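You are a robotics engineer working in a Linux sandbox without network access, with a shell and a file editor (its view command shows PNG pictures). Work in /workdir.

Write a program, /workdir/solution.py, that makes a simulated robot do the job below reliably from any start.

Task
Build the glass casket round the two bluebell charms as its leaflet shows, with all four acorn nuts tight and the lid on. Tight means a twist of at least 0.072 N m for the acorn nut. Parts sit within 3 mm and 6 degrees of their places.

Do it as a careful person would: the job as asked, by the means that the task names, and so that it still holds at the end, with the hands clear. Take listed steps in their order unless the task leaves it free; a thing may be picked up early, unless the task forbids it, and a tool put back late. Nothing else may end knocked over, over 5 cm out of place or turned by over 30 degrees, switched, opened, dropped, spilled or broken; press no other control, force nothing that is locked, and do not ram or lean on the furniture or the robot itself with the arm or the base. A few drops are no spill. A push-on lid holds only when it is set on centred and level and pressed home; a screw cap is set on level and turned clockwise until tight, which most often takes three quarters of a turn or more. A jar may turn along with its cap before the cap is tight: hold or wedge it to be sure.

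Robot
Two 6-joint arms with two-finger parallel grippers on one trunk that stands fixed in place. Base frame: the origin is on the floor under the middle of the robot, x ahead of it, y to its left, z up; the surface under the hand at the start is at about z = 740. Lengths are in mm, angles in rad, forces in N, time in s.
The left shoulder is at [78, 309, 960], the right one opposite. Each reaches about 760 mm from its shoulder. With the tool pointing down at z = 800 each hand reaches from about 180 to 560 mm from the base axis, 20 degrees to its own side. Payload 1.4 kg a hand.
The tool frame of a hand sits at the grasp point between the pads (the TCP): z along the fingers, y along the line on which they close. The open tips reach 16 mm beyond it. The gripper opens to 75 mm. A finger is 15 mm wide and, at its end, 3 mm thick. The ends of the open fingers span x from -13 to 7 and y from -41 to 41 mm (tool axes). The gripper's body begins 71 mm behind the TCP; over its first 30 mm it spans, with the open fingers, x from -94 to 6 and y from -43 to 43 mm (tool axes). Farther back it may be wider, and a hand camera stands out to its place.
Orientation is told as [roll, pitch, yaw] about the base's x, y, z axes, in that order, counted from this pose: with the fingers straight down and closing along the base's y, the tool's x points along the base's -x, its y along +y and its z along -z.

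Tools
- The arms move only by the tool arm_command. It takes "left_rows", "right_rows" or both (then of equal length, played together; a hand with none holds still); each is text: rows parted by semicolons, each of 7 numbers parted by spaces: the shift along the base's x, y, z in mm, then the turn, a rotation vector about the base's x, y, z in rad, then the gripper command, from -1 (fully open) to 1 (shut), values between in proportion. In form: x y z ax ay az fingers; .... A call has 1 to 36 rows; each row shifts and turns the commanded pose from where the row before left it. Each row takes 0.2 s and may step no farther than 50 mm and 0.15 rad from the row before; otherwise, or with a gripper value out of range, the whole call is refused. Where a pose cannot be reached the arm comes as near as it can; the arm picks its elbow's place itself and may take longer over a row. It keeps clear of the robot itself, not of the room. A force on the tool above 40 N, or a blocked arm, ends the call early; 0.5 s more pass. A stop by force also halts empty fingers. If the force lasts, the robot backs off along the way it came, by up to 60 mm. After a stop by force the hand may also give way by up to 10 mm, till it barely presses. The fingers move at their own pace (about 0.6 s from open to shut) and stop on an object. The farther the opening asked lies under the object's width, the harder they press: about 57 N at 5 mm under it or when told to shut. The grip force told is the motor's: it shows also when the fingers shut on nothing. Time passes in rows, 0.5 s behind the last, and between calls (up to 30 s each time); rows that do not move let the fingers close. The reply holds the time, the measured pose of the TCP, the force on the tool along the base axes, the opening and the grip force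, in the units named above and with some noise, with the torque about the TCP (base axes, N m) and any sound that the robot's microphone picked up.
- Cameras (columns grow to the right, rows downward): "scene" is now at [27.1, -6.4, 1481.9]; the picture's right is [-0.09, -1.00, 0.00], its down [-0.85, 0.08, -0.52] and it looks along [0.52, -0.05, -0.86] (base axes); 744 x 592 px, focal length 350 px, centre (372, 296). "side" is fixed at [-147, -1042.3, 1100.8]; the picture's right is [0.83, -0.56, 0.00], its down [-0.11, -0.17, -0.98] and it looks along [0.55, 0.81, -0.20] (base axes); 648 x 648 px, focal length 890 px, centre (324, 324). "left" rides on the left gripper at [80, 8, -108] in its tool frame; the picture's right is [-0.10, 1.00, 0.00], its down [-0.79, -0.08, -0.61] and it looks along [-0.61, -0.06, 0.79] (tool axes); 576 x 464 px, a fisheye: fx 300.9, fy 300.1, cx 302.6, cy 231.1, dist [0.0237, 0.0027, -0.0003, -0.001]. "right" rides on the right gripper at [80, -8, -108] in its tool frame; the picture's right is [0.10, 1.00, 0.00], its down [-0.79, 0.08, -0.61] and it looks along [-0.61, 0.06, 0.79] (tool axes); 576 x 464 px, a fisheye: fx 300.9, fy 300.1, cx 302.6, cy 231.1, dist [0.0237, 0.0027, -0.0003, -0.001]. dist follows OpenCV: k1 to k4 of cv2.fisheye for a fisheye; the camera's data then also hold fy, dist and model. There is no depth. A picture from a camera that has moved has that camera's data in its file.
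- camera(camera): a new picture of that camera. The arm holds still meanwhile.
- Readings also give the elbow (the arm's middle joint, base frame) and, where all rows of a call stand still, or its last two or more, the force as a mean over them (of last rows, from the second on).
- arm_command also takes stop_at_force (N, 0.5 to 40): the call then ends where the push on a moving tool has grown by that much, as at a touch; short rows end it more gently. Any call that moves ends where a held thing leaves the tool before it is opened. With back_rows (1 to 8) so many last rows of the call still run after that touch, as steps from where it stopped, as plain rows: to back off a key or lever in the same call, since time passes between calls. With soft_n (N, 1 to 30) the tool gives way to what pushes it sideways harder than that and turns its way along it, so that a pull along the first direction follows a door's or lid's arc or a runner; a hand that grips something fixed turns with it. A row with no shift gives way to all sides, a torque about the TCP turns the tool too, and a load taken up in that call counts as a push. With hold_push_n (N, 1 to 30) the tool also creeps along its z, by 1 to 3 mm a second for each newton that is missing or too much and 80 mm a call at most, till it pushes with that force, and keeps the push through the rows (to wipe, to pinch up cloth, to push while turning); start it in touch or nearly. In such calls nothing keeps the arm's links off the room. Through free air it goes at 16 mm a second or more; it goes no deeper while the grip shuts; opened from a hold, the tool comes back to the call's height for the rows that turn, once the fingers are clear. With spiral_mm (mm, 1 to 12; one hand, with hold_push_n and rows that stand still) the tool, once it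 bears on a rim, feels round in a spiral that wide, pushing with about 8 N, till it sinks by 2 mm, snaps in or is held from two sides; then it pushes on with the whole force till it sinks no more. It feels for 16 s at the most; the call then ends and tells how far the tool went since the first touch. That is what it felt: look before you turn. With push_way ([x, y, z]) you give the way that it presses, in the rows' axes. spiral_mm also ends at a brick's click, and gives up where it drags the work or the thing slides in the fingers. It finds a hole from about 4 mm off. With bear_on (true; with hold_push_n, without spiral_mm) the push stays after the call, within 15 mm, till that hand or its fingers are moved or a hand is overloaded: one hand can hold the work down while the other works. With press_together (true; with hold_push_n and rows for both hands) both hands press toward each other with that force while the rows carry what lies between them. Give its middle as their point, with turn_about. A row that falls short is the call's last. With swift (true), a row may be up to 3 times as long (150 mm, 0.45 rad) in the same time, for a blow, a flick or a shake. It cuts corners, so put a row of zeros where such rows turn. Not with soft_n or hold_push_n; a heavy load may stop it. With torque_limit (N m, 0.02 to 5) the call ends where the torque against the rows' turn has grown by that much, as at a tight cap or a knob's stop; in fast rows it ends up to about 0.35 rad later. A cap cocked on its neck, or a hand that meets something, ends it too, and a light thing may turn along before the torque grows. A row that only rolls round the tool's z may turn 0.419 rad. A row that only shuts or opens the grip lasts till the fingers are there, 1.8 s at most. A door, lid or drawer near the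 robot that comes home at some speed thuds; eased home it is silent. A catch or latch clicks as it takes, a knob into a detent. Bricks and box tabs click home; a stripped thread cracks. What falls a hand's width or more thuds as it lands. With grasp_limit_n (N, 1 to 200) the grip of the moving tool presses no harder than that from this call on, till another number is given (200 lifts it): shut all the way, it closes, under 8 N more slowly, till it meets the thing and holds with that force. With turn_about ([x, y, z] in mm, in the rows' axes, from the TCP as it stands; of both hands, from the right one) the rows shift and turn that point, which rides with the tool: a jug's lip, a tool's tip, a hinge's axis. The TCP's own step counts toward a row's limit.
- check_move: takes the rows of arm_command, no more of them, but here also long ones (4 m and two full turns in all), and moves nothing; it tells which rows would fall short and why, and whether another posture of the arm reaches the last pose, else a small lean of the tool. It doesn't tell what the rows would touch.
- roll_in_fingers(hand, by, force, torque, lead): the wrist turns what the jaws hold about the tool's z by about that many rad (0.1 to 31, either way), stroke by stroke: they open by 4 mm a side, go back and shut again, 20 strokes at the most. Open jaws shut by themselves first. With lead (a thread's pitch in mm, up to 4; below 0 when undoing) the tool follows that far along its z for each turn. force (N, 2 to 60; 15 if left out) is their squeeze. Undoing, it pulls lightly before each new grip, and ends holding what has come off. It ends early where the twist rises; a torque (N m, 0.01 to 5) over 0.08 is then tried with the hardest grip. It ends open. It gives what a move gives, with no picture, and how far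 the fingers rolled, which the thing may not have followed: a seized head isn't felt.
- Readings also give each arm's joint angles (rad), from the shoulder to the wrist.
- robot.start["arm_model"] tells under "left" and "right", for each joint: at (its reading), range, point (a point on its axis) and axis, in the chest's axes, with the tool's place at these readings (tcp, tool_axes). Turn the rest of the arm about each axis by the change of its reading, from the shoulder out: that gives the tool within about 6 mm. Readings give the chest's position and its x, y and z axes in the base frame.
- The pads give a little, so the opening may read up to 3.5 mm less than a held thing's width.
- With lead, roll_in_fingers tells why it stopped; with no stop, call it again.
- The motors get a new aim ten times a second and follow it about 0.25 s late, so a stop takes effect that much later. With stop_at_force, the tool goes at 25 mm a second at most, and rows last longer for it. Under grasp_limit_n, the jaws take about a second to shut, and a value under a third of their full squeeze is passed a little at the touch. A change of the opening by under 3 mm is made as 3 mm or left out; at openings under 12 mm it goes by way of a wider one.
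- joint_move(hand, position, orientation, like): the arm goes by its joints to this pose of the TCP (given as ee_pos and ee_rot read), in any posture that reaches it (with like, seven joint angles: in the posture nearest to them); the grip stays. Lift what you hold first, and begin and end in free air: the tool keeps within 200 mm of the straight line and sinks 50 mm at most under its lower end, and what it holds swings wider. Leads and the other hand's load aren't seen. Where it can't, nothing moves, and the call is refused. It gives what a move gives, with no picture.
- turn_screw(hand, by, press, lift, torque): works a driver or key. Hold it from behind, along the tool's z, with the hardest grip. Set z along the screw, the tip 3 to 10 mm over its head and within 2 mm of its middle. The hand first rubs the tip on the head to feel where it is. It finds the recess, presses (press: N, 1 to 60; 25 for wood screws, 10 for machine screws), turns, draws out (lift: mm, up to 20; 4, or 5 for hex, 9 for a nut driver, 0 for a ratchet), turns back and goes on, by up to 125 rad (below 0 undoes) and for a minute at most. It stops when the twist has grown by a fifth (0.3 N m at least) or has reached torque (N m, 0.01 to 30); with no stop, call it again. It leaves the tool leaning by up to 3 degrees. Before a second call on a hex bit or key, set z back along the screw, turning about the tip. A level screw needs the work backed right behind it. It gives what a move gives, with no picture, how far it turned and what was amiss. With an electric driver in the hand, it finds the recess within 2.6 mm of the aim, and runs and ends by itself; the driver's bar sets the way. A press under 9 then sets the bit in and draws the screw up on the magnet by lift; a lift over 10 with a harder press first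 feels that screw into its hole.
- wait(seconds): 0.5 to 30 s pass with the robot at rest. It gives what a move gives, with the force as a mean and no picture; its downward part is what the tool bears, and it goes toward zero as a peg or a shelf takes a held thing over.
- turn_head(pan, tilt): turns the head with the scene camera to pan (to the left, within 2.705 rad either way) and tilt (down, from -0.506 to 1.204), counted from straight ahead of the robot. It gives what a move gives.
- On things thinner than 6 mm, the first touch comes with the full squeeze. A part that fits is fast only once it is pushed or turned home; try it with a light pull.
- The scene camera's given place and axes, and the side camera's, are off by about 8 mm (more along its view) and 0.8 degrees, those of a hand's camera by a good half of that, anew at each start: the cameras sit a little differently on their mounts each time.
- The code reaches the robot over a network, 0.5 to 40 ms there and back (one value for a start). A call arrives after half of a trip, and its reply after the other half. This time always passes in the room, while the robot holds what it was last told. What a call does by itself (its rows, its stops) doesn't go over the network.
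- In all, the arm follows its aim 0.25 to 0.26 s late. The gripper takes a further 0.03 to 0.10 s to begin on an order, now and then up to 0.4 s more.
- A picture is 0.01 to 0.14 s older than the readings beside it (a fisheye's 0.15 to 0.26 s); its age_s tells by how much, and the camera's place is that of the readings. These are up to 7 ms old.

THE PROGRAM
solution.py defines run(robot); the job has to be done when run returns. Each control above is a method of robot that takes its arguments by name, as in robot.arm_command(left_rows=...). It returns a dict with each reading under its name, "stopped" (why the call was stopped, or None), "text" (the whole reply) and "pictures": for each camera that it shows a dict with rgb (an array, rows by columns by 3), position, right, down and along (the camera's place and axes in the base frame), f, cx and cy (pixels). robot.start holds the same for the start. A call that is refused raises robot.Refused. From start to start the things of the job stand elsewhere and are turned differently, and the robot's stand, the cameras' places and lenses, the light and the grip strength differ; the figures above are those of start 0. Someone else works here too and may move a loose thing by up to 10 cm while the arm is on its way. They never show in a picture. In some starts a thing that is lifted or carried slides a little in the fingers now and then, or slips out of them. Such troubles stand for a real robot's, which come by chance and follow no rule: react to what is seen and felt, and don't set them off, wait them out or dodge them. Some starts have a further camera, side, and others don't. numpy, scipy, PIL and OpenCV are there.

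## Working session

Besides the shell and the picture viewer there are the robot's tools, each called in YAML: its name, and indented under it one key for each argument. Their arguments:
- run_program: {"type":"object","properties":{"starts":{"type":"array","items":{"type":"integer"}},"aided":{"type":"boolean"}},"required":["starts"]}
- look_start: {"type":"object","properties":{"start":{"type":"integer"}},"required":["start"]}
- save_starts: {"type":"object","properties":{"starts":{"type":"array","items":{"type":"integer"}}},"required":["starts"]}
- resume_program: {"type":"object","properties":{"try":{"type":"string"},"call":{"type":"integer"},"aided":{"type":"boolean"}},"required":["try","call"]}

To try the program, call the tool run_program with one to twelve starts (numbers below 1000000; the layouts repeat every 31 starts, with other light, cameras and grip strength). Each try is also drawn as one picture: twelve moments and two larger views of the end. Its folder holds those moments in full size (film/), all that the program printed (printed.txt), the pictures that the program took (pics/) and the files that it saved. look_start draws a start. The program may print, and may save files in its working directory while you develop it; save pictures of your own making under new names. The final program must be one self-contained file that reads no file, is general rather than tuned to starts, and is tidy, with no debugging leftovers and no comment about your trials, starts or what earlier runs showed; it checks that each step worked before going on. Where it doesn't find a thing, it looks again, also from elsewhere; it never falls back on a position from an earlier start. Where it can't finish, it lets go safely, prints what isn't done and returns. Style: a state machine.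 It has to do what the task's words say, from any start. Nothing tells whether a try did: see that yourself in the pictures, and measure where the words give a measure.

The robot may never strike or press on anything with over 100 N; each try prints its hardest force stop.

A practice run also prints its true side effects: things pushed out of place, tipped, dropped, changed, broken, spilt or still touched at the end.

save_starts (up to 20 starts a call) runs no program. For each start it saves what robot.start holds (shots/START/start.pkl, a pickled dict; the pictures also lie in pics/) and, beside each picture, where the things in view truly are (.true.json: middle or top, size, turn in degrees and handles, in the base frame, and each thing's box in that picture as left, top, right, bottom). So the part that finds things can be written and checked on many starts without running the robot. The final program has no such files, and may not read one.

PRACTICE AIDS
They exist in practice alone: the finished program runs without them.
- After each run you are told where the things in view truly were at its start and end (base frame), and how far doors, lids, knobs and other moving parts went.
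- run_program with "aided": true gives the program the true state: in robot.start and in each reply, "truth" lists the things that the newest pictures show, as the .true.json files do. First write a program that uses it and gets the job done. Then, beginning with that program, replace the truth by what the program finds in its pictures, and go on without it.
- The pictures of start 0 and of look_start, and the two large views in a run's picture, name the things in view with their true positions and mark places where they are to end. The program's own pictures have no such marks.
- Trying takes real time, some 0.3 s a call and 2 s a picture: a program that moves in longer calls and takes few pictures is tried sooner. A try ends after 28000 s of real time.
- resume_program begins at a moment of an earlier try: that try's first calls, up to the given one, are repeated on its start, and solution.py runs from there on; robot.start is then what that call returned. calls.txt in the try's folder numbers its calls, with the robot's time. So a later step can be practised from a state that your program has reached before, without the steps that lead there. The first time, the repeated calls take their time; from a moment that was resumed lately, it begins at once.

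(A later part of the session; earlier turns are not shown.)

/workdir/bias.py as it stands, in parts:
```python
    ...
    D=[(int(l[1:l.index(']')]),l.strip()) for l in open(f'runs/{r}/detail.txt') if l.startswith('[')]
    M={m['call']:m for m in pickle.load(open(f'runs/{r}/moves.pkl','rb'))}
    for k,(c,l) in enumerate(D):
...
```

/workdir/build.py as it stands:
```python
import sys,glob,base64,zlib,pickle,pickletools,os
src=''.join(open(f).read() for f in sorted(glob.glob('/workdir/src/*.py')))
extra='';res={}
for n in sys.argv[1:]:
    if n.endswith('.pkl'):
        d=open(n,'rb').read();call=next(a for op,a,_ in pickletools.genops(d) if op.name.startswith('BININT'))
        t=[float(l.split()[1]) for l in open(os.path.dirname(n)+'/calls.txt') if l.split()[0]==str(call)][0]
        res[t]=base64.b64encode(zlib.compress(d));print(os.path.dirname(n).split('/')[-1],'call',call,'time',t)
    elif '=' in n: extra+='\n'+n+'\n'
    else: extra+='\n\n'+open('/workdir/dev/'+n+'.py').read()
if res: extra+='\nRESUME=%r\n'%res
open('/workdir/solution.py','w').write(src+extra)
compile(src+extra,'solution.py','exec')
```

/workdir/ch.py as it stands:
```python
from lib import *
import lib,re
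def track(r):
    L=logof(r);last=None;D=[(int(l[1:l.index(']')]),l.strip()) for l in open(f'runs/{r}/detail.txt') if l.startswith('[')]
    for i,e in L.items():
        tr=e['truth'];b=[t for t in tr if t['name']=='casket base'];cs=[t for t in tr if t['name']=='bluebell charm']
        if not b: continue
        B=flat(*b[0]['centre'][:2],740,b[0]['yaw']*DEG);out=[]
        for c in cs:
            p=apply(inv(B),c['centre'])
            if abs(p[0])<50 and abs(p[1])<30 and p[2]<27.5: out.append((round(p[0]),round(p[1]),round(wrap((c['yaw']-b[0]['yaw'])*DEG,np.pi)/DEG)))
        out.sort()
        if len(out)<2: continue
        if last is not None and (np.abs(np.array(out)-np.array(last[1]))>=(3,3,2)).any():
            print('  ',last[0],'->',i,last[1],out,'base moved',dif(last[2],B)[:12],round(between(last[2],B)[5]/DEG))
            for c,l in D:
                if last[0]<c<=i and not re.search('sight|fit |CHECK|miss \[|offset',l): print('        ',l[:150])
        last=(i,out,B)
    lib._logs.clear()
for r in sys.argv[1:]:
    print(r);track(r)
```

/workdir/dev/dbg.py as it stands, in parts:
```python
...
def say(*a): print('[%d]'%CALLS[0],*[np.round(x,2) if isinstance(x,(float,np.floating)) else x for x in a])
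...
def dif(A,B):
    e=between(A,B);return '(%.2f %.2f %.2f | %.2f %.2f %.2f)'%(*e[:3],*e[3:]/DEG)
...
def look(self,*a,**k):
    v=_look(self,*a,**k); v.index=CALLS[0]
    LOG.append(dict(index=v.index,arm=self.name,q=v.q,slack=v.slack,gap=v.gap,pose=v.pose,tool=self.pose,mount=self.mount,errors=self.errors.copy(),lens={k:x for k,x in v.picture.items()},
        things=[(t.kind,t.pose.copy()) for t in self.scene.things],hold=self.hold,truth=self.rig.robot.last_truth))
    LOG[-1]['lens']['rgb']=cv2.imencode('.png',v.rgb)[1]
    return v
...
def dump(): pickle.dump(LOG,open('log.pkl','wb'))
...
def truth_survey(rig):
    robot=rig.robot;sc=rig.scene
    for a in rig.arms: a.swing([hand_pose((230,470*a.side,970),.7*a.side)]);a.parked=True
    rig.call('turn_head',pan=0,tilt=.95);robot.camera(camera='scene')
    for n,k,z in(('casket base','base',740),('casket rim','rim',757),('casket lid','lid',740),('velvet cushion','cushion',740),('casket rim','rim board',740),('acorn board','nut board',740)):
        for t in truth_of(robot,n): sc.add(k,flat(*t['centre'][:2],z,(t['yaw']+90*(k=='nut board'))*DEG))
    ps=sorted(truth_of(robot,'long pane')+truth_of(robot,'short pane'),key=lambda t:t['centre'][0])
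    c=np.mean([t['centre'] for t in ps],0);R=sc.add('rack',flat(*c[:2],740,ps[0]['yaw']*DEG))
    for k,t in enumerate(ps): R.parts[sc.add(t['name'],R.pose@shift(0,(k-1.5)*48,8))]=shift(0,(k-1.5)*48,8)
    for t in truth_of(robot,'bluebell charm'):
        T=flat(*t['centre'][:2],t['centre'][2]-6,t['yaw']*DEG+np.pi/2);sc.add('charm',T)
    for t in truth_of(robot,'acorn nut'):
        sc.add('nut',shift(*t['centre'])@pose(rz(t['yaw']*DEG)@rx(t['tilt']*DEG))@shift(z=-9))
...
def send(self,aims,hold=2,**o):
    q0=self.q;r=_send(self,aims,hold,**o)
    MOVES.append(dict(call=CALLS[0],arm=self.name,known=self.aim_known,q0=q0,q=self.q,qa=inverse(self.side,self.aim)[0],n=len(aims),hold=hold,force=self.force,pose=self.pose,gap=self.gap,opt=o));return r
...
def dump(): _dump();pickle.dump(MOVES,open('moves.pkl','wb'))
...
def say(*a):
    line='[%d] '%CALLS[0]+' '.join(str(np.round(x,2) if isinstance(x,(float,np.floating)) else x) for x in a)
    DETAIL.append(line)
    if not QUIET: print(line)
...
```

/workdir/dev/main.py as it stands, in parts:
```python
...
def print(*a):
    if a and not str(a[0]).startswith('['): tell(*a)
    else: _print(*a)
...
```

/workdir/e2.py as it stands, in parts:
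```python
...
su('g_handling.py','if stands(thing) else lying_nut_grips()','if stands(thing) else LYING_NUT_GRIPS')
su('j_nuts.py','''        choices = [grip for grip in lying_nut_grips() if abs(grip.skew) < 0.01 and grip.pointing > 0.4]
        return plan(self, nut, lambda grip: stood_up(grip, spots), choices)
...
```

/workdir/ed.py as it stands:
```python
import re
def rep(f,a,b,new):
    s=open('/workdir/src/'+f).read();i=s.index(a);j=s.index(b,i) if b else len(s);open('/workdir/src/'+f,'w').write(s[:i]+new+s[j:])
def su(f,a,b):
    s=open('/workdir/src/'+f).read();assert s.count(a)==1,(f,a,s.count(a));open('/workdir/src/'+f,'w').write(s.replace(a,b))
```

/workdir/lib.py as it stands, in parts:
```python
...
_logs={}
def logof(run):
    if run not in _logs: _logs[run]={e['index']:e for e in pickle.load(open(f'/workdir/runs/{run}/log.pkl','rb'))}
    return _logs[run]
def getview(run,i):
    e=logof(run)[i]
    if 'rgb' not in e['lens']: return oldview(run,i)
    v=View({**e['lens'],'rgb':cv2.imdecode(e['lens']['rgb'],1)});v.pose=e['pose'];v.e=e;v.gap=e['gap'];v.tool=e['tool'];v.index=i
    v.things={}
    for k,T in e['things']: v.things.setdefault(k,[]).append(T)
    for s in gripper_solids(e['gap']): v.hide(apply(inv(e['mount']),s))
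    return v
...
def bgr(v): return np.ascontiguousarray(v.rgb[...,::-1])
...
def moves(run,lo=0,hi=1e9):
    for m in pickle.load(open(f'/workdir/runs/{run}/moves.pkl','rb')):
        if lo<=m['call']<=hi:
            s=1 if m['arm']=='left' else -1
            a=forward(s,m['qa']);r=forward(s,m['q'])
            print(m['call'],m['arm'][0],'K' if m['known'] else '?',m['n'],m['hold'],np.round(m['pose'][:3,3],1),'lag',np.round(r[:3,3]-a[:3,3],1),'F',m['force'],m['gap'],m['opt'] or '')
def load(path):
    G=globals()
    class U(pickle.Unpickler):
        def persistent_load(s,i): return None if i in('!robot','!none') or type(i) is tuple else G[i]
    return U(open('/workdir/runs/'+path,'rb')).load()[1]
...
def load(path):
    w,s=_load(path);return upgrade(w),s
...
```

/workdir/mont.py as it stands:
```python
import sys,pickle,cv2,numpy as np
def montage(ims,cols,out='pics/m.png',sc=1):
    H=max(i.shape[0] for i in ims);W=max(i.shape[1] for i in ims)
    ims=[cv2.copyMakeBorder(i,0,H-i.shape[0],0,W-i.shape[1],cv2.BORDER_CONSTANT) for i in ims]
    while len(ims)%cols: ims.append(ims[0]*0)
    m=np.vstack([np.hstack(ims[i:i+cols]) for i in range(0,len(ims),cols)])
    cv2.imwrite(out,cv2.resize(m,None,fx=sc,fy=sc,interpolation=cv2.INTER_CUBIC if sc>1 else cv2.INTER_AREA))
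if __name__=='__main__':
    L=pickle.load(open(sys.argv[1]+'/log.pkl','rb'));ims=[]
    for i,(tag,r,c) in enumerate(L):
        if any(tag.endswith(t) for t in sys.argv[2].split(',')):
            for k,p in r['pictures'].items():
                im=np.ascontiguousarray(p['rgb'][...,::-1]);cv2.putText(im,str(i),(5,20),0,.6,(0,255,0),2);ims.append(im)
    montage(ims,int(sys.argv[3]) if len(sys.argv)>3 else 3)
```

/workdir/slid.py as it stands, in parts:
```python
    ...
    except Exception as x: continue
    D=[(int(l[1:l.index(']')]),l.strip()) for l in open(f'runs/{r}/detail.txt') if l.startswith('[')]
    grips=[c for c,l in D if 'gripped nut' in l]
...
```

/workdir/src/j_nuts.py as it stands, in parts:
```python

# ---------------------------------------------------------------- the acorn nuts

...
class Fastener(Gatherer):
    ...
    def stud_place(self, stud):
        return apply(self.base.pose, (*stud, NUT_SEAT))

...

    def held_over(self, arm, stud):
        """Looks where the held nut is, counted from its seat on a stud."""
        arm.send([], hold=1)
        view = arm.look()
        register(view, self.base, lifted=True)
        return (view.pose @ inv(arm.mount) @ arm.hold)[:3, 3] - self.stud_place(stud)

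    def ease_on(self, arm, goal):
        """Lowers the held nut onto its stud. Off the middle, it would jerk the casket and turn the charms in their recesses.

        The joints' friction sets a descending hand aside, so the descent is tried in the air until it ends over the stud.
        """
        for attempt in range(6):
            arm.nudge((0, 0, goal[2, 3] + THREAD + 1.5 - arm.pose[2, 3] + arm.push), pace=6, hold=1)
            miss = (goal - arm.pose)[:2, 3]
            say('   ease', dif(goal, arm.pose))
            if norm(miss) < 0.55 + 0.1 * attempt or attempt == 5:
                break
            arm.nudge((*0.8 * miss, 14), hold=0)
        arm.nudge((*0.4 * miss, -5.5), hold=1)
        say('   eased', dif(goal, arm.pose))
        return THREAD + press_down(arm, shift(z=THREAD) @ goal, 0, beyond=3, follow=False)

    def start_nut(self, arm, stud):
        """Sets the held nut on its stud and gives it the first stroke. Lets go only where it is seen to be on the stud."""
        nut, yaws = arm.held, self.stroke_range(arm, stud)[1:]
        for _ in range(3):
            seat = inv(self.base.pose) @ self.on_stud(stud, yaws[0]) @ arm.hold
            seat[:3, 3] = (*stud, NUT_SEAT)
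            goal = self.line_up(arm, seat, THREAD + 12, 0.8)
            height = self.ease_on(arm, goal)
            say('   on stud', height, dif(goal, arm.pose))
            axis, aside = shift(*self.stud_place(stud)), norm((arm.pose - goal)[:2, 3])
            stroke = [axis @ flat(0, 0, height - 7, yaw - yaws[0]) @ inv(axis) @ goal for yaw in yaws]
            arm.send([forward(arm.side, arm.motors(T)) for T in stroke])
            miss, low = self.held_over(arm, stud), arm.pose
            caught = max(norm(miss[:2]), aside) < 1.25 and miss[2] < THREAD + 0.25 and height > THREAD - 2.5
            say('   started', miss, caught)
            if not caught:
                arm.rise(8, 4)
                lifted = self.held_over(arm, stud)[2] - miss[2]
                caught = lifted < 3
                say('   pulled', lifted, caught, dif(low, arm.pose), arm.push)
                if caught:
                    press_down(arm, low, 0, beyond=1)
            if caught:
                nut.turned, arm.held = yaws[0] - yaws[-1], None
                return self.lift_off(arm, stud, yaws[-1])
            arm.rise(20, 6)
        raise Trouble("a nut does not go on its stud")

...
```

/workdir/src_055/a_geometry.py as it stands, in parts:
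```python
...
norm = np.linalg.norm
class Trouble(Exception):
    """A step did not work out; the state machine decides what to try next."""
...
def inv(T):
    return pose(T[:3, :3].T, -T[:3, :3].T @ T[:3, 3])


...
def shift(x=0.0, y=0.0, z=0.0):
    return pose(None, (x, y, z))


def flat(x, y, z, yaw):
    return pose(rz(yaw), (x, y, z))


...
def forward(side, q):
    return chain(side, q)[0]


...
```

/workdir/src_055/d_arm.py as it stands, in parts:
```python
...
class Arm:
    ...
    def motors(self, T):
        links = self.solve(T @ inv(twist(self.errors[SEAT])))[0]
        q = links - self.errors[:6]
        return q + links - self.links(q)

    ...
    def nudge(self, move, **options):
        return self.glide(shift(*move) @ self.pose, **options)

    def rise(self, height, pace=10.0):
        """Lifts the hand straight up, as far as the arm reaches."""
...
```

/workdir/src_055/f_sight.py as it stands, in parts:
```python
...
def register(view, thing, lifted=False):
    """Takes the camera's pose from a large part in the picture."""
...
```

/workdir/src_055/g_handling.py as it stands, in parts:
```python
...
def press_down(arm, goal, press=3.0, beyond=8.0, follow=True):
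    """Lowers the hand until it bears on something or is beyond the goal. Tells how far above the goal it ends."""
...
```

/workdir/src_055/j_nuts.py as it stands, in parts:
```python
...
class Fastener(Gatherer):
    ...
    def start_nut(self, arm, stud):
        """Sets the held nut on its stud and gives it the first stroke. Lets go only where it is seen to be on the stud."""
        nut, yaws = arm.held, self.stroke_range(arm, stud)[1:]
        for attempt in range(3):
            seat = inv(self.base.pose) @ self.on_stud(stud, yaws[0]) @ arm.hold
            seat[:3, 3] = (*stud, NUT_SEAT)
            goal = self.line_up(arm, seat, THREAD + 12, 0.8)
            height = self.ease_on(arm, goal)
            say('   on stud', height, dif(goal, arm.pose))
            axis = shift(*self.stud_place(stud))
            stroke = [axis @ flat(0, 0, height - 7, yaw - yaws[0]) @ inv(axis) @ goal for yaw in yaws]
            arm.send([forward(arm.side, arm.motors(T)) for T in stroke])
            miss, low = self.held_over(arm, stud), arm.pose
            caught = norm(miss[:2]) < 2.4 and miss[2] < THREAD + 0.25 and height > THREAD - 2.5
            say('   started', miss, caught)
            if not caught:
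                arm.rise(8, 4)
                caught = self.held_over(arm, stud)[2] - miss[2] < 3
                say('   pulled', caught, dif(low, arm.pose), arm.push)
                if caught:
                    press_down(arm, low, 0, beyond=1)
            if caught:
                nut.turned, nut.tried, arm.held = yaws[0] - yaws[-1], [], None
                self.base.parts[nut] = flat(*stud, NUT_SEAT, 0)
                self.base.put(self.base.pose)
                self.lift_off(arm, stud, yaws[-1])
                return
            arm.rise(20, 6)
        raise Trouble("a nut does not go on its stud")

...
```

```bash
cd /workdir && python3 - <<'E'
from lib import *
run='057_start203'
moves(run,884,900)
L=logof(run)
for i in (881,890,893,898,901,910,914,919):
    e=L[i];T=e['tool']@e['hold']
    print(i,np.round(T[:3,3]+9*T[:3,2],1),[(t['name'][-4:],t['centre'],t['tilt'],t['yaw']) for t in e['truth'] if t['name'] in('casket base','casket rim') or t['name']=='acorn nut' and norm(np.array(t['centre'])-T[:3,3])<30])
ims=[]
for i in (890,893,910,914):
    v=getview(run,i);a=bgr(v);cv2.putText(a,str(i),(5,22),0,.7,(0,0,255),2);ims.append(a[:330,60:560])
montage(ims,2,sc=1.5)
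E
sed -n 1,82p src/f_sight.py
```

```text
884 r K 6 1 [331.8 -47.1 827.3] lag [0.4 0.7 2.5] F [-0.8 -0.5  0. ] 12.0 
885 r K 1 1 [332.  -47.3 822.5] lag [0.6 0.5 3.2] F [-1.3 -0.5  0.5] 12.2 
886 r K 1 1 [332.1 -47.2 822.3] lag [0.4 0.9 5.6] F [ 0.2 -0.5  2.7] 12.2 
887 r K 1 1 [332.2 -47.1 822.2] lag [0.4 1.  8. ] F [-1.2 -1.7  4.2] 12.0 
888 r K 31 2 [331.3 -46.5 822. ] lag [-1.   1.3  7. ] F [-0.1 -0.8  5.4] 12.0 
889 r K 0 1 [331.3 -46.5 822. ] lag [-1.   1.3  7. ] F [-0.6 -0.1  5.4] 12.0 
891 r K 8 1 [329.9 -47.7 831.3] lag [-2.8  0.4 -3.8] F [ 0.   0.3 -1.2] 12.0 
892 r K 0 1 [329.9 -47.7 831.4] lag [-2.8  0.4 -3.7] F [-0.2  1.  -0.8] 12.0 
894 r K 7 1 [330.1 -47.4 852.2] lag [-2.8  0.9 -4.2] F [ 0.1 -0.2 -1.1] 12.0 
897 r K 51 2 [333.3 -48.1 851.8] lag [ 0.7 -0.5  0.4] F [-0.1 -1.7  0. ] 12.0 
899 r K 6 1 [331.5 -46.8 836.2] lag [ 0.3 -0.1  0.9] F [-0.2  0.   0.6] 12.0 
900 r K 0 1 [331.6 -46.8 836.2] lag [ 0.4 -0.2  0.9] F [-0.1 -0.3  0.4] 12.0 
881 [332.1 -47.6 826.7] [('base', [368.0, 10.0, 773.0], 0, -90.0), (' rim', [368.0, 10.0, 800.0], 0, -89.0), (' nut', [331.0, -47.0, 827.0], 1, -22.0)]
890 [331.  -45.4 814.2] [('base', [368.0, 10.0, 773.0], 0, -90.0), (' rim', [368.0, 10.0, 800.0], 0, -89.0), (' nut', [332.0, -47.0, 815.0], 6, 147.0)]
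893 [329.6 -46.7 823.6] [('base', [368.0, 10.0, 773.0], 0, -90.0), (' rim', [368.0, 10.0, 800.0], 0, -89.0), (' nut', [330.0, -48.0, 824.0], 6, 147.0)]
898 [334.1 -48.6 843.9] [('base', [368.0, 10.0, 773.0], 0, -90.0), (' rim', [368.0, 10.0, 800.0], 0, -89.0), (' nut', [332.0, -47.0, 845.0], 5, 11.0)]
901 [332.4 -47.3 828.4] [('base', [368.0, 10.0, 773.0], 0, -90.0), (' rim', [368.0, 10.0, 800.0], 0, -89.0), (' nut', [330.0, -46.0, 829.0], 5, 12.0)]
910 [330.7 -45.3 812.8] [('base', [368.0, 11.0, 773.0], 0, -90.0), (' rim', [369.0, 11.0, 800.0], 0, -90.0), (' nut', [331.0, -46.0, 815.0], 0, 112.0)]
914 [330.5 -47.6 821.3] [('base', [366.0, 7.0, 777.0], 4, -88.0), (' rim', [367.0, 9.0, 804.0], 4, -89.0), (' nut', [331.0, -48.0, 822.0], 4, 115.0)]
919 [319.7 -51.9 832.5] [('base', [264.0, -96.0, 795.0], 47, 88.0), (' rim', [280.0, -108.0, 812.0], 47, 88.0), (' nut', [320.0, -53.0, 831.0], 47, -5.0)]


# ---------------------------------------------------------------- finding the large parts again

def in_sight(view, thing, share=0.55, within=300):
    eye = apply(inv(thing.pose), view.pose[:3, 3])
    return norm(eye) < within and len(edge_pixels(view, thing.shape, thing.pose)[0]) > share * len(thing.shape.edges(eye)[0])


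RESTING = (20, 20, 0.2, 0.002, 0.002, 0.15)
LEVEL, NEARLY_LEVEL = (20, 20, 0.5, 0.004, 0.004, 0.15), (20, 20, 3, 0.02, 0.02, 0.15)
PLATES = ("base", "cushion", "rack", "rim board", "nut board")


def facing(view, T):
    """How squarely the camera sees a flat part: 0 for edge-on."""
    return abs(T[:3, 2] @ unit(T[:3, 3] - view.pose[:3, 3]))


def rest_level(T):
    return TABLE + RIM_REST * (T[2, 3] > TABLE + 8)


def rests(kind, T):
    """Whether a large part at that pose stands level on the table, or the rim on its board."""
    return slant(T) < 3 * DEG and abs(T[2, 3] - (rest_level(T) if kind == "rim" else TABLE)) < 6


def chart_of(scene, view, but=(), margin=3, plates=False):
    """The chart of a picture, with the things in `but` left out, or all of them but their flat tops."""
    bodies = [body for thing in but if thing.kind not in ("wall", "guard") for body in thing.bodies(plates and thing.kind in PLATES)]
    return Chart(view.without(*bodies, margin=margin), GRID[scene.free_around(GRID) > 15])


def past_load(view):
    """The view without what the hand holds."""
    return view if view.arm.held is None else view.without(*view.arm.held.bodies())


def fit_standing(view, shape, T, span):
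    """Fits a shape that stands about level, within `span` pixels of pose T."""
    guesses = [moved(T, np.r_[0, 0, 0, 0, 0, turn]) for turn in np.arange(-3, 4) * 0.03]
    free = search(view, shape, T, span)
    starts = [T] + slide(view, shape, guesses, span, True)[:4] + ([] if free.pose is None else [levelled(free.pose)])
    fits = sorted((refine([view], shape, start, LEVEL, 4, T) for start in starts), key=lambda fit: -fit.score)
    return best(refine([view], shape, fit.pose, NEARLY_LEVEL, 3) for fit in fits[:3]), free


def sight(rig, view, thing, span=12, least=0.3, within=0, turn=0.25):
    """Fits a part that stands level on the table or its board, and learns from it. Tells whether it was found.

    With `within`, the part is first sought by its colours that far around.
    """
    shape, guess, clear = thing.shape, thing.pose, past_load(view)
    if within:
        rough = chart_of(rig.scene, clear).locate(paint_of(thing), guess, within, turn)
        say('   rough', thing.kind, rough.score, dif(guess, rough.pose))
        if rough.score < 0.25:
            return False
        guess = rough.pose
    fit = fit_standing(clear, shape, guess, span)[0] if rig.calibrated else search(clear, shape, guess, span)
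    say('   fit', thing.kind, fit.score, fit.count, fit.pose is not None and dif(guess, fit.pose))
    if fit.score < least or slant(fit.pose) > 12 * DEG or rig.calibrated and not rests(thing.kind, fit.pose):
        return False
    thing.anchor = rig.learn(view, fit, rest_level(guess), thing.anchor)
    for other in rig.scene.things:
        if other.anchor is not None:
            other.put(flat(*rig.anchors[other.anchor]))
    clear.pose = view.pose
    thing.put(levelled(refine([clear], shape, fit.pose, RESTING, 3, thing.pose).pose))
    return True


def register(view, thing, lifted=False):
    """Takes the camera's pose from a large part in the picture."""
    standing, free = fit_standing(past_load(view), thing.shape, thing.pose, 8)
    fit = free if lifted and free.score > standing.score + 0.02 else standing
    if fit.score < 0.25:
        raise Lost(thing)
    view.pose = thing.pose @ inv(fit.pose) @ view.pose
```

View /workdir/pics/m.png

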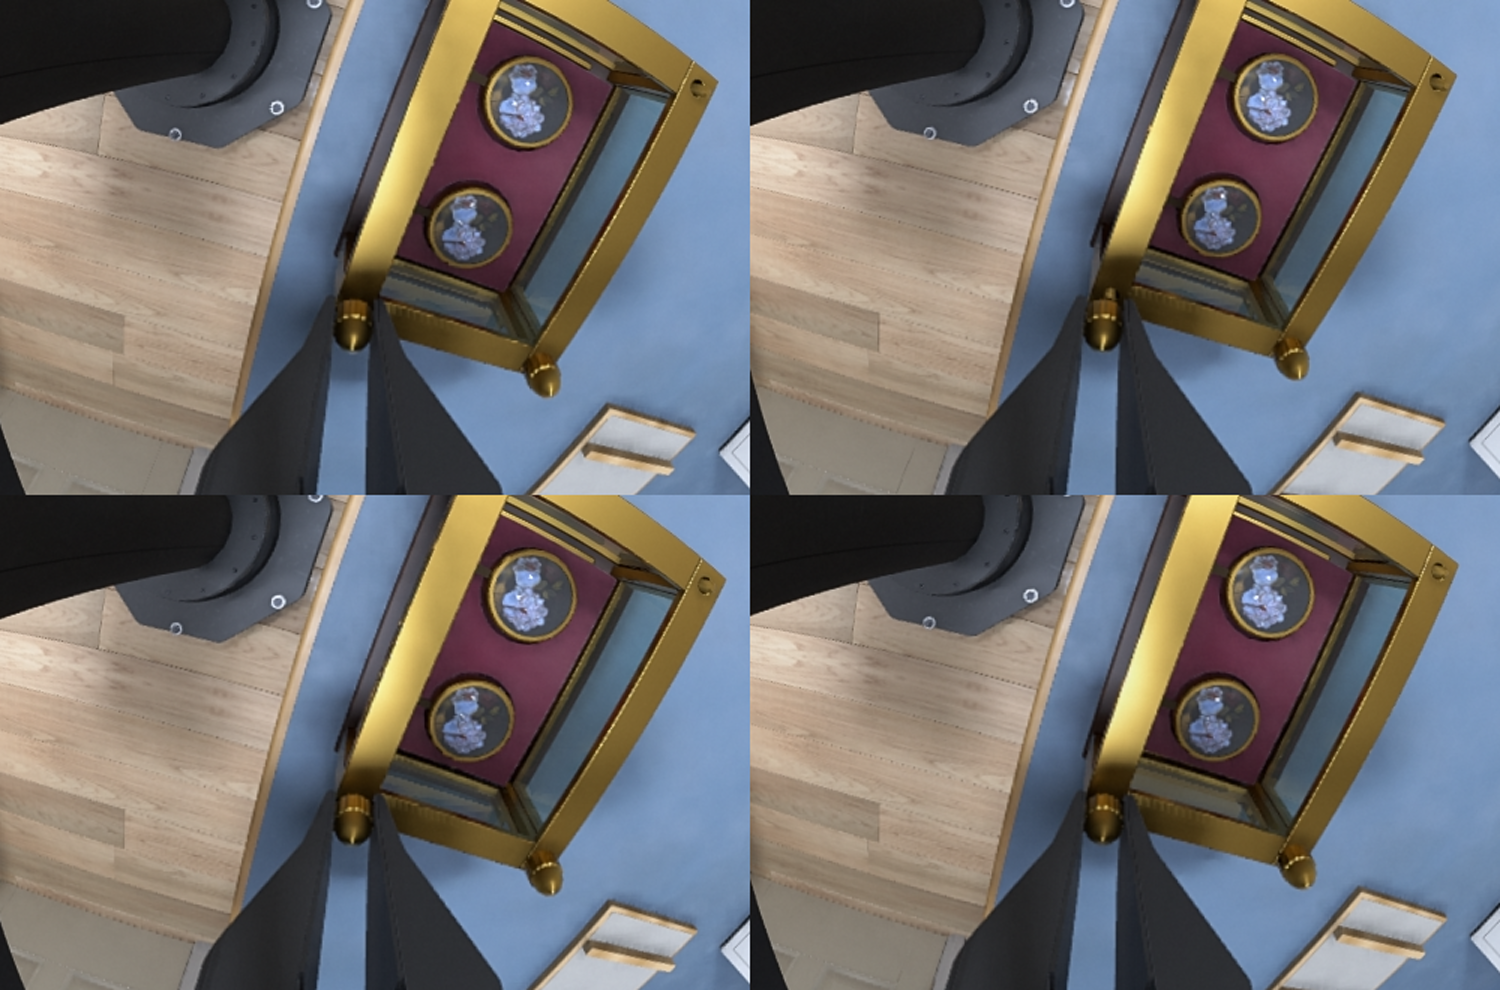

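```bash
cd /workdir && cat > t3.py <<'E'
from lib import *
import lib,re
keep=[];n=0
for r in sys.argv[1:]:
    try: L=logof(r)
    except Exception as x: continue
    D=[(int(l[1:l.index(']')]),l.strip()) for l in open(f'runs/{r}/detail.txt') if l.startswith('[')]
    M={m['call']:m for m in pickle.load(open(f'runs/{r}/moves.pkl','rb'))}
    for c,l in D:
        if 'started' in l:
            pics=[i for i in L if i<=c]
            i=pics[-2] if 'pulled' in l else pics[-1]
            e=L[i];T=e['tool']@e['hold']
            ns=[t for t in e.get('truth') or [] if t['name']=='acorn nut' and norm(np.array(t['centre'])-T[:3,3])<25]
            n+=1
            if ns and ns[0]['tilt']>0: print(r,l[:70],ns[0]['tilt'],ns[0]['centre'][2])
            j=[k for k in L if k>i][:1]
            if 'pulled' in l or any('pulled' in b for a,b in D if c<a<c+6):
                keep.append((r,i,j[0],{k:L[k] for k in (i,j[0])}))
                print('      pull',r,i,[(round(M[k]['pose'][2,3]-e['tool'][2,3],1),round(M[k]['pose'][2,3]-e['tool'][2,3]-(forward(1,M[k]['q'])-forward(1,M[k]['qa']))[2,3],1)) for k in range(i+1,j[0]) if k in M])
    lib._logs.clear()
print(n);pickle.dump(keep,open('pulls.pkl','wb'))
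E
python3 t3.py $(ls runs | grep '^04[2-9]_\|^05') | cut -c1-150
```

```text
048_start164 [709]    started [-2.3  -6.85  5.5 ] False 3 816.0
      pull 048_start164 709 [(np.float64(7.8), np.float64(13.2)), (np.float64(7.8), np.float64(13.2))]
048_start177 [1084]    started [ 2.4  -2.18  4.95] True 6 817.0
055_start199 [733]    started [ 2.38 -0.64  4.26] False 1 816.0
      pull 055_start199 733 [(np.float64(11.4), np.float64(12.9)), (np.float64(11.4), np.float64(12.9))]
055_start201 [796]    started [0.76 2.26 3.49] True 1 816.0
057_start203 [890]    started [-0.58  0.88  2.92] False 6 815.0
      pull 057_start203 890 [(np.float64(9.3), np.float64(13.1)), (np.float64(9.4), np.float64(13.1))]
      pull 057_start203 910 [(np.float64(3.2), np.float64(13.1)), (np.float64(8.3), np.float64(18.1)), (np.float64(8.6), np.float64(18.1))]
84
```

```bash
cd /workdir && cat > e1.py <<'E'
from ed import *
rep('j_nuts.py','    def held_over(self, arm, stud):','    def ease_on(','''    def height_over(self, arm, stud):
        """Looks how high the held nut is over its seat on a stud."""
        arm.send([], hold=1)
        view = arm.look()
        register(view, self.base, lifted=True)
        return (view.pose @ inv(arm.mount) @ arm.hold)[2, 3] - self.stud_place(stud)[2]

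    def holds_fast(self, arm, stud):
        """Pulls lightly at the held nut. It counts as loose only if it is twice seen to draw away from the casket."""
        low = arm.pose
        with contextlib.suppress(Lost):
            start = self.height_over(arm, stud)
            for pull in (13 + arm.push, 9):
                arm.nudge((0, 0, pull), pace=4, hold=1)
                drawn = self.height_over(arm, stud) - start
                say('   pulled', drawn, dif(low, arm.pose), arm.push)
                if drawn < max(0.7 * (arm.pose - low)[2, 3], 4.2):
                    break
            else:
                return False
        press_down(arm, low, 0, beyond=1)
        return True

''')
rep('j_nuts.py','''            axis, aside = shift(*self.stud_place(stud))''','''                nut.turned, arm.held''','''            axis = shift(*self.stud_place(stud))
            stroke = [axis @ flat(0, 0, height - 7, yaw - yaws[0]) @ inv(axis) @ goal for yaw in yaws]
            arm.send([forward(arm.side, arm.motors(T)) for T in stroke])
            say('   started')
            if self.holds_fast(arm, stud):
''')
su('j_nuts.py','''            arm.rise(20, 6)
        raise Trouble("a nut does not go''','''            arm.rise(12, 6)
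        raise Trouble("a nut does not go''')
su('j_nuts.py','Lets go only where it is seen to be on the stud.','Lets go only once it has caught the thread.')
E
python3 e1.py; grep -n "def start_nut" -A22 src/j_nuts.py; python3 build.py dbg runs/055_start203/ck_0803_recover.pkl QUIET=True MAXSET=10 'STOP_AT="tighten_nuts"' main; python3 lint.py | grep -v ^unused
```

```text
131:    def start_nut(self, arm, stud):
132-        """Sets the held nut on its stud and gives it the first stroke. Lets go only once it has caught the thread."""
133-        nut, yaws = arm.held, self.stroke_range(arm, stud)[1:]
134-        for _ in range(3):
135-            seat = inv(self.base.pose) @ self.on_stud(stud, yaws[0]) @ arm.hold
136-            seat[:3, 3] = (*stud, NUT_SEAT)
137-            goal = self.line_up(arm, seat, THREAD + 12, 0.8)
138-            height = self.ease_on(arm, goal)
139-            say('   on stud', height, dif(goal, arm.pose))
140-            axis = shift(*self.stud_place(stud))
141-            stroke = [axis @ flat(0, 0, height - 7, yaw - yaws[0]) @ inv(axis) @ goal for yaw in yaws]
142-            arm.send([forward(arm.side, arm.motors(T)) for T in stroke])
143-            say('   started')
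144-            if self.holds_fast(arm, stud):
145-                nut.turned, arm.held = yaws[0] - yaws[-1], None
146-                return self.lift_off(arm, stud, yaws[-1])
147-            arm.rise(12, 6)
148-        raise Trouble("a nut does not go on its stud")
149-
150-    def lift_off(self, arm, stud, yaw):
151-        arm.grip = 1 - NUT_GRIPS[0].opening / 37.5
152-        self.turn(arm, stud, [yaw], 1, hold=3)
153-        self.turn(arm, stud, [yaw], 27, hold=0)
055_start203 call 803 time 1334.8
undefined traceback in step
set()
```

resume_program:
  try: "055_start203"
  call: 803
  aided: true

```text
start 203: the program ran to its end; ended at 2303 s after 466 calls; force stops 0; side effects: none; picture: runs/058_start203/film.png
truly, at the start (base frame, mm): casket base middle [525.0, 17.0, 773.0], turned -80.0 degrees; velvet cushion middle [351.0, 33.0, 746.0], turned 123.0 degrees; bluebell charm middle [699.0, -164.0, 746.0], turned -174.0 degrees; bluebell charm middle [644.0, -300.0, 750.0], turned -82.0 degrees; long pane middle [572.0, 185.0, 771.0], turned -115.0 degrees; short pane middle [528.0, 205.0, 771.0], turned -115.0 degrees; long pane middle [485.0, 225.0, 771.0], turned -115.0 degrees; short pane middle [441.0, 245.0, 771.0], turned -115.0 degrees; casket rim middle [567.0, -164.0, 759.0], turned -90.0 degrees; casket lid middle [415.0, -123.0, 753.0], turned 179.0 degrees; acorn nut middle [360.0, -435.0, 747.0], turned -175.0 degrees; acorn nut middle [450.0, -210.0, 747.0], turned -62.0 degrees; acorn nut middle [445.0, -298.0, 755.0], turned 39.0 degrees; acorn nut middle [400.0, -394.0, 747.0], turned 119.0 degrees; acorn board middle [499.0, -309.0, 744.0], turned -86.0 degrees; fluted bead middle [460.0, -395.0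, 752.0], turned 0.0 degrees
truly, at the end (base frame, mm): casket base middle [364.0, 14.0, 773.0], turned -90.0 degrees; velvet cushion middle [363.0, 14.0, 758.0], turned 90.0 degrees; bluebell charm middle [355.0, -13.0, 767.0], turned 90.0 degrees; bluebell charm middle [355.0, 40.0, 767.0], turned 88.0 degrees; long pane middle [401.0, 14.0, 775.0], turned -90.0 degrees; short pane middle [364.0, -43.0, 775.0], turned 0.0 degrees; long pane middle [327.0, 14.0, 775.0], turned -90.0 degrees; short pane middle [364.0, 71.0, 775.0], turned 0.0 degrees; casket rim middle [364.0, 13.0, 800.0], turned -90.0 degrees; casket lid middle [376.0, -443.0, 753.0], turned -90.0 degrees; acorn nut middle [401.0, -43.0, 812.0], turned 30.0 degrees; acorn nut middle [400.0, 71.0, 812.0], turned -77.0 degrees; acorn nut middle [326.0, 70.0, 812.0], turned -92.0 degrees; acorn nut middle [327.0, -44.0, 812.0], turned 37.0 degrees; pane board middle [505.0, 215.0, 750.0], turned -115.0 degrees; rim board middle [567.0, -164.0, 748.0], turned -90.0 degrees
[1269] END tighten_nuts setbacks 0 tight 0 seated 12
```

```bash
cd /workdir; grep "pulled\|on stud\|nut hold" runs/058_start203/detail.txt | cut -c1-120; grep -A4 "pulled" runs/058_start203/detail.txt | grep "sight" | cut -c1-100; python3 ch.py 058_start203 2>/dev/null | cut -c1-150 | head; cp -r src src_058
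```

```text
[872]    nut hold -0.05 0.36 0.36
[878]    nut hold -0.46 0.42 0.42
[886]    on stud 3.29 (-0.64 0.08 3.29 | 0.10 -0.04 0.26)
[892]    pulled 0.16 (-1.46 -1.91 3.22 | -0.65 0.52 -0.45) -9.88
[1017]    nut hold -0.05 0.29 0.29
[1022]    nut hold -0.34 0.5 0.5
[1033]    on stud 2.38 (0.40 -0.13 2.38 | 0.02 -0.06 0.01)
[1039]    pulled -0.14 (-2.79 1.55 2.74 | 0.58 0.99 -0.28) -10.61
[1162]    nut hold -0.41 0.35 0.34
[1171]    nut hold -0.48 0.52 0.52
[1179]    on stud 3.18 (0.22 -0.04 3.18 | -0.36 -0.13 0.16)
[1185]    pulled 0.07 (-2.21 1.56 4.11 | 0.64 0.82 -0.37) -9.23
[907] sight right base True (-1.62 -1.16 -0.81 | 0.00 0.00 0.13) None 25
[1053] sight left base True (-0.34 1.05 0.15 | 0.00 0.00 0.21) None 32
[1200] sight left base True (-2.62 2.92 0.09 | 0.00 0.00 -0.54) None 39
058_start203
   1022 -> 1036 [(-27, -9, -1), (27, -9, 1)] [(-26, -10, 1), (28, -9, 2)] base moved (0.00 1.00 0 0
         [1023]    ease (1.41 -1.16 8.15 | -0.08 -0.04 0.15)
         [1025]    ease (0.80 -0.79 8.92 | -0.11 -0.15 0.14)
         [1027]    ease (-0.91 0.06 8.49 | -0.06 0.08 0.06)
         [1029]    ease (-0.34 -0.21 8.89 | -0.06 0.08 0.09)
         [1030]    eased (0.26 -0.13 2.99 | 0.02 -0.05 -0.09)
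         [1033]    on stud 2.38 (0.40 -0.13 2.38 | 0.02 -0.06 0.01)
         [1034]    started
```

```bash
cd /workdir; ls; wc -l src/*.py; cat final.py
```

```text
an4.py
an5.py
bias.npy
bias.py
build.py
bund.py
cal1.py
cal2.py
cal3.py
caldata.pkl
ch.py
cmp.py
crop.py
dev
dry.py
dry_all.txt
dry_out.txt
e1.py
e2.py
e3.py
e4.py
ed.py
ev.py
final.py
fr.py
g_base.pkl
g_base.py
g_fing.pkl
g_fing.py
g_rest.py
jolt.py
jolt2.py
jolts.pkl
kin.py
layouts.pkl
layouts.py
lib.py
lint.py
lint2.py
lst.py
mklay.py
mont.py
ov.pkl
pics
pulls.pkl
rows.pkl
runs
shots
show.py
slid.pkl
slid.py
solution.py
src
src_031
src_036
src_037
src_042
src_045
src_046
src_048
src_055
src_058
start0
sv.py
t.py
t1.py
t2.py
t3.py
t4.py
t5.py
t6.py
t7.py
t8.py
zoff.py
   186 src/a_geometry.py
   309 src/b_vision.py
   197 src/c_shapes.py
   316 src/d_arm.py
   296 src/e_scene.py
   180 src/f_chart.py
   133 src/f_sight.py
   110 src/f_small.py
   259 src/g_handling.py
   232 src/g_survey.py
   348 src/h_worker.py
   212 src/i_reach.py
   275 src/j_nuts.py
   402 src/k_builder.py
  3455 total
import glob,re
src=''.join(open(f).read() for f in sorted(glob.glob('/workdir/src/*.py')))
out=''.join(l for l in src.splitlines(True) if not l.lstrip().startswith('say('))
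assert 'say(' not in out
compile(out,'solution.py','exec')
open('/workdir/solution.py','w').write(out if out.endswith('\n') else out+'\n')
print(len(out.splitlines()),'lines')
```

```bash
cd /workdir; python3 final.py; python3 lint.py | grep -v ^unused; python3 lint2.py; grep -n "print(" solution.py | head -20; grep -n "open(\|pickle\|truth" solution.py | head; tail -60 solution.py
```

```text
3412 lines
undefined traceback in step
set()
_solve 987 {'anchor'}
longest 153
3046:            print("%s: %s" % (state, trouble))
3402:        print("Not done. Not in place: %s. Nuts tight: %d of 4." % (", ".join(lacking) or "nothing", len(self.tight)))
        self.forgotten.append(thing)
        self.base.parts.pop(thing, None)
        self.nuts = {k: nut for k, nut in self.nuts.items() if nut is not thing}

    def find_pane(self, pane):
        """Looks whether a pane has dropped into one of the casket's slots or back into its groove."""
        rack = self.scene.one("rack")
        for holder, seats in ((self.base, SLOTS[pane.kind]), (rack, [rack.parts.get(pane, pane.groove)])):
            holder.parts.pop(pane, None)
            for seat in seats:
                if all(norm((seat - other)[:3, 3]) > 5 for other in holder.parts.values()):
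                    T = holder.pose @ seat
                    view = self.look_at(T[:3, 3] + 25 * UP, wrap(heading(T) + np.pi / 2 - self.nearest_arm(T[:3, 3]).azimuth(T[:3, 3]), np.pi), 70)
                    sight(self, view, holder)
                    fit = best(refine([view], pane.shape, holder.pose @ seat @ shift(x), (6, 0.5, 0.5, 0.05, 0.005, 0.005), axes=T[:3, :3])
                               for x in (range(-18, 19, 6) if holder is rack else [0]))
                    if fit.score > 0.4:
                        holder.parts[pane] = inv(holder.pose) @ fit.pose
                        return holder.put(holder.pose)
        raise Lost(pane, "is not found")

    def recover(self):
        """Gets the hands free and clear, and finds again what was lost."""
        self.clear_hands()
        near = self.base.place
        while self.lost:
            thing = self.lost[-1]
            if thing.kind in SMALL and thing in self.scene.things:
                self.forget(thing)
                near = thing.middle
            elif thing.kind in PANES:
                self.find_pane(thing)
            elif thing.kind in LARGE:
                self.base.parts.pop(thing, None)
                self.find_again(thing)
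                self.doubt_around(thing.place)
            self.lost.pop()
        if self.interrupted != "survey" and self.missing():
            if self.vain_searches > 2 * self.uncoverings:
                self.uncoverings, near = self.uncoverings + 1, self.scene.one("lid").place
                self.uncover(self.scene.one("lid"))
            self.search_table(near, self.interrupted != "find_parts")
        if self.interrupted == "fit_panes" and any(map(self.faces_bails, self.free_slots("long pane"))):
            for charm in self.scene.all("charm"):
                charm.doubtful, charm.misses = charm.seated or charm.doubtful, 2
        return self.interrupted if self.interrupted in ("survey", "find_parts", "place_base", "finish") else "check_parts"

    def give_up(self):
        lacking = [thing.kind for thing in self.unseated("cushion", "charm", *SLOTS, "rim", "nut", "lid")] + self.missing()
        print("Not done. Not in place: %s. Nuts tight: %d of 4." % (", ".join(lacking) or "nothing", len(self.tight)))
        for _ in range(4):
            with contextlib.suppress(Trouble):
                self.clear_hands()
                return self.finish()


def run(robot):
    builder, state = Builder(robot), "survey"
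    while state is not None:
        state = builder.step(state)
```

```bash
cd /workdir; sed -n 3030,3060p solution.py; grep -n traceback solution.py src/*.py
```

```text
class Builder(Fastener):
    """The states. Each does one piece of the job, checks it, and names the state that follows."""

    def __init__(self, robot):
        super().__init__(robot)
        self.nuts, self.tight = {}, set()
        self.lost, self.interrupted = [], None
        self.usual_cost, self.bad_sites = np.inf, []
        self.progress = self.setbacks = self.recent_setbacks = self.idle_steps = self.comebacks = self.uncoverings = 0

    def step(self, state):
        self.attempt = None
        try:
            following = getattr(self, state)()
        except Exception as trouble:
            print("%s: %s" % (state, trouble))
            self.note_setback(state, trouble)
            following = "recover"
        self.idle_steps += 1
        progress = sum(thing.seated for thing in self.scene.things) + len(self.tight)
        if progress > self.progress:
            self.progress, self.recent_setbacks, self.idle_steps = progress, 0, 0
        if following is None or state == "give_up":
            return None
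        if self.recent_setbacks > SETBACKS_IN_A_ROW or self.setbacks > SETBACKS_IN_ALL or self.idle_steps > IDLE_STEPS:
            return "give_up"
        return "bring_back" if following in ("fit_charms", "fit_panes", "fit_nuts", "tighten_nuts") and self.astray() else following

    def note_setback(self, state, trouble):
        self.setbacks, self.recent_setbacks = self.setbacks + 1, self.recent_setbacks + 1
src/k_builder.py:34:            say(*[] if isinstance(trouble, Trouble) else [print(traceback.format_exc()[-900:])])
```

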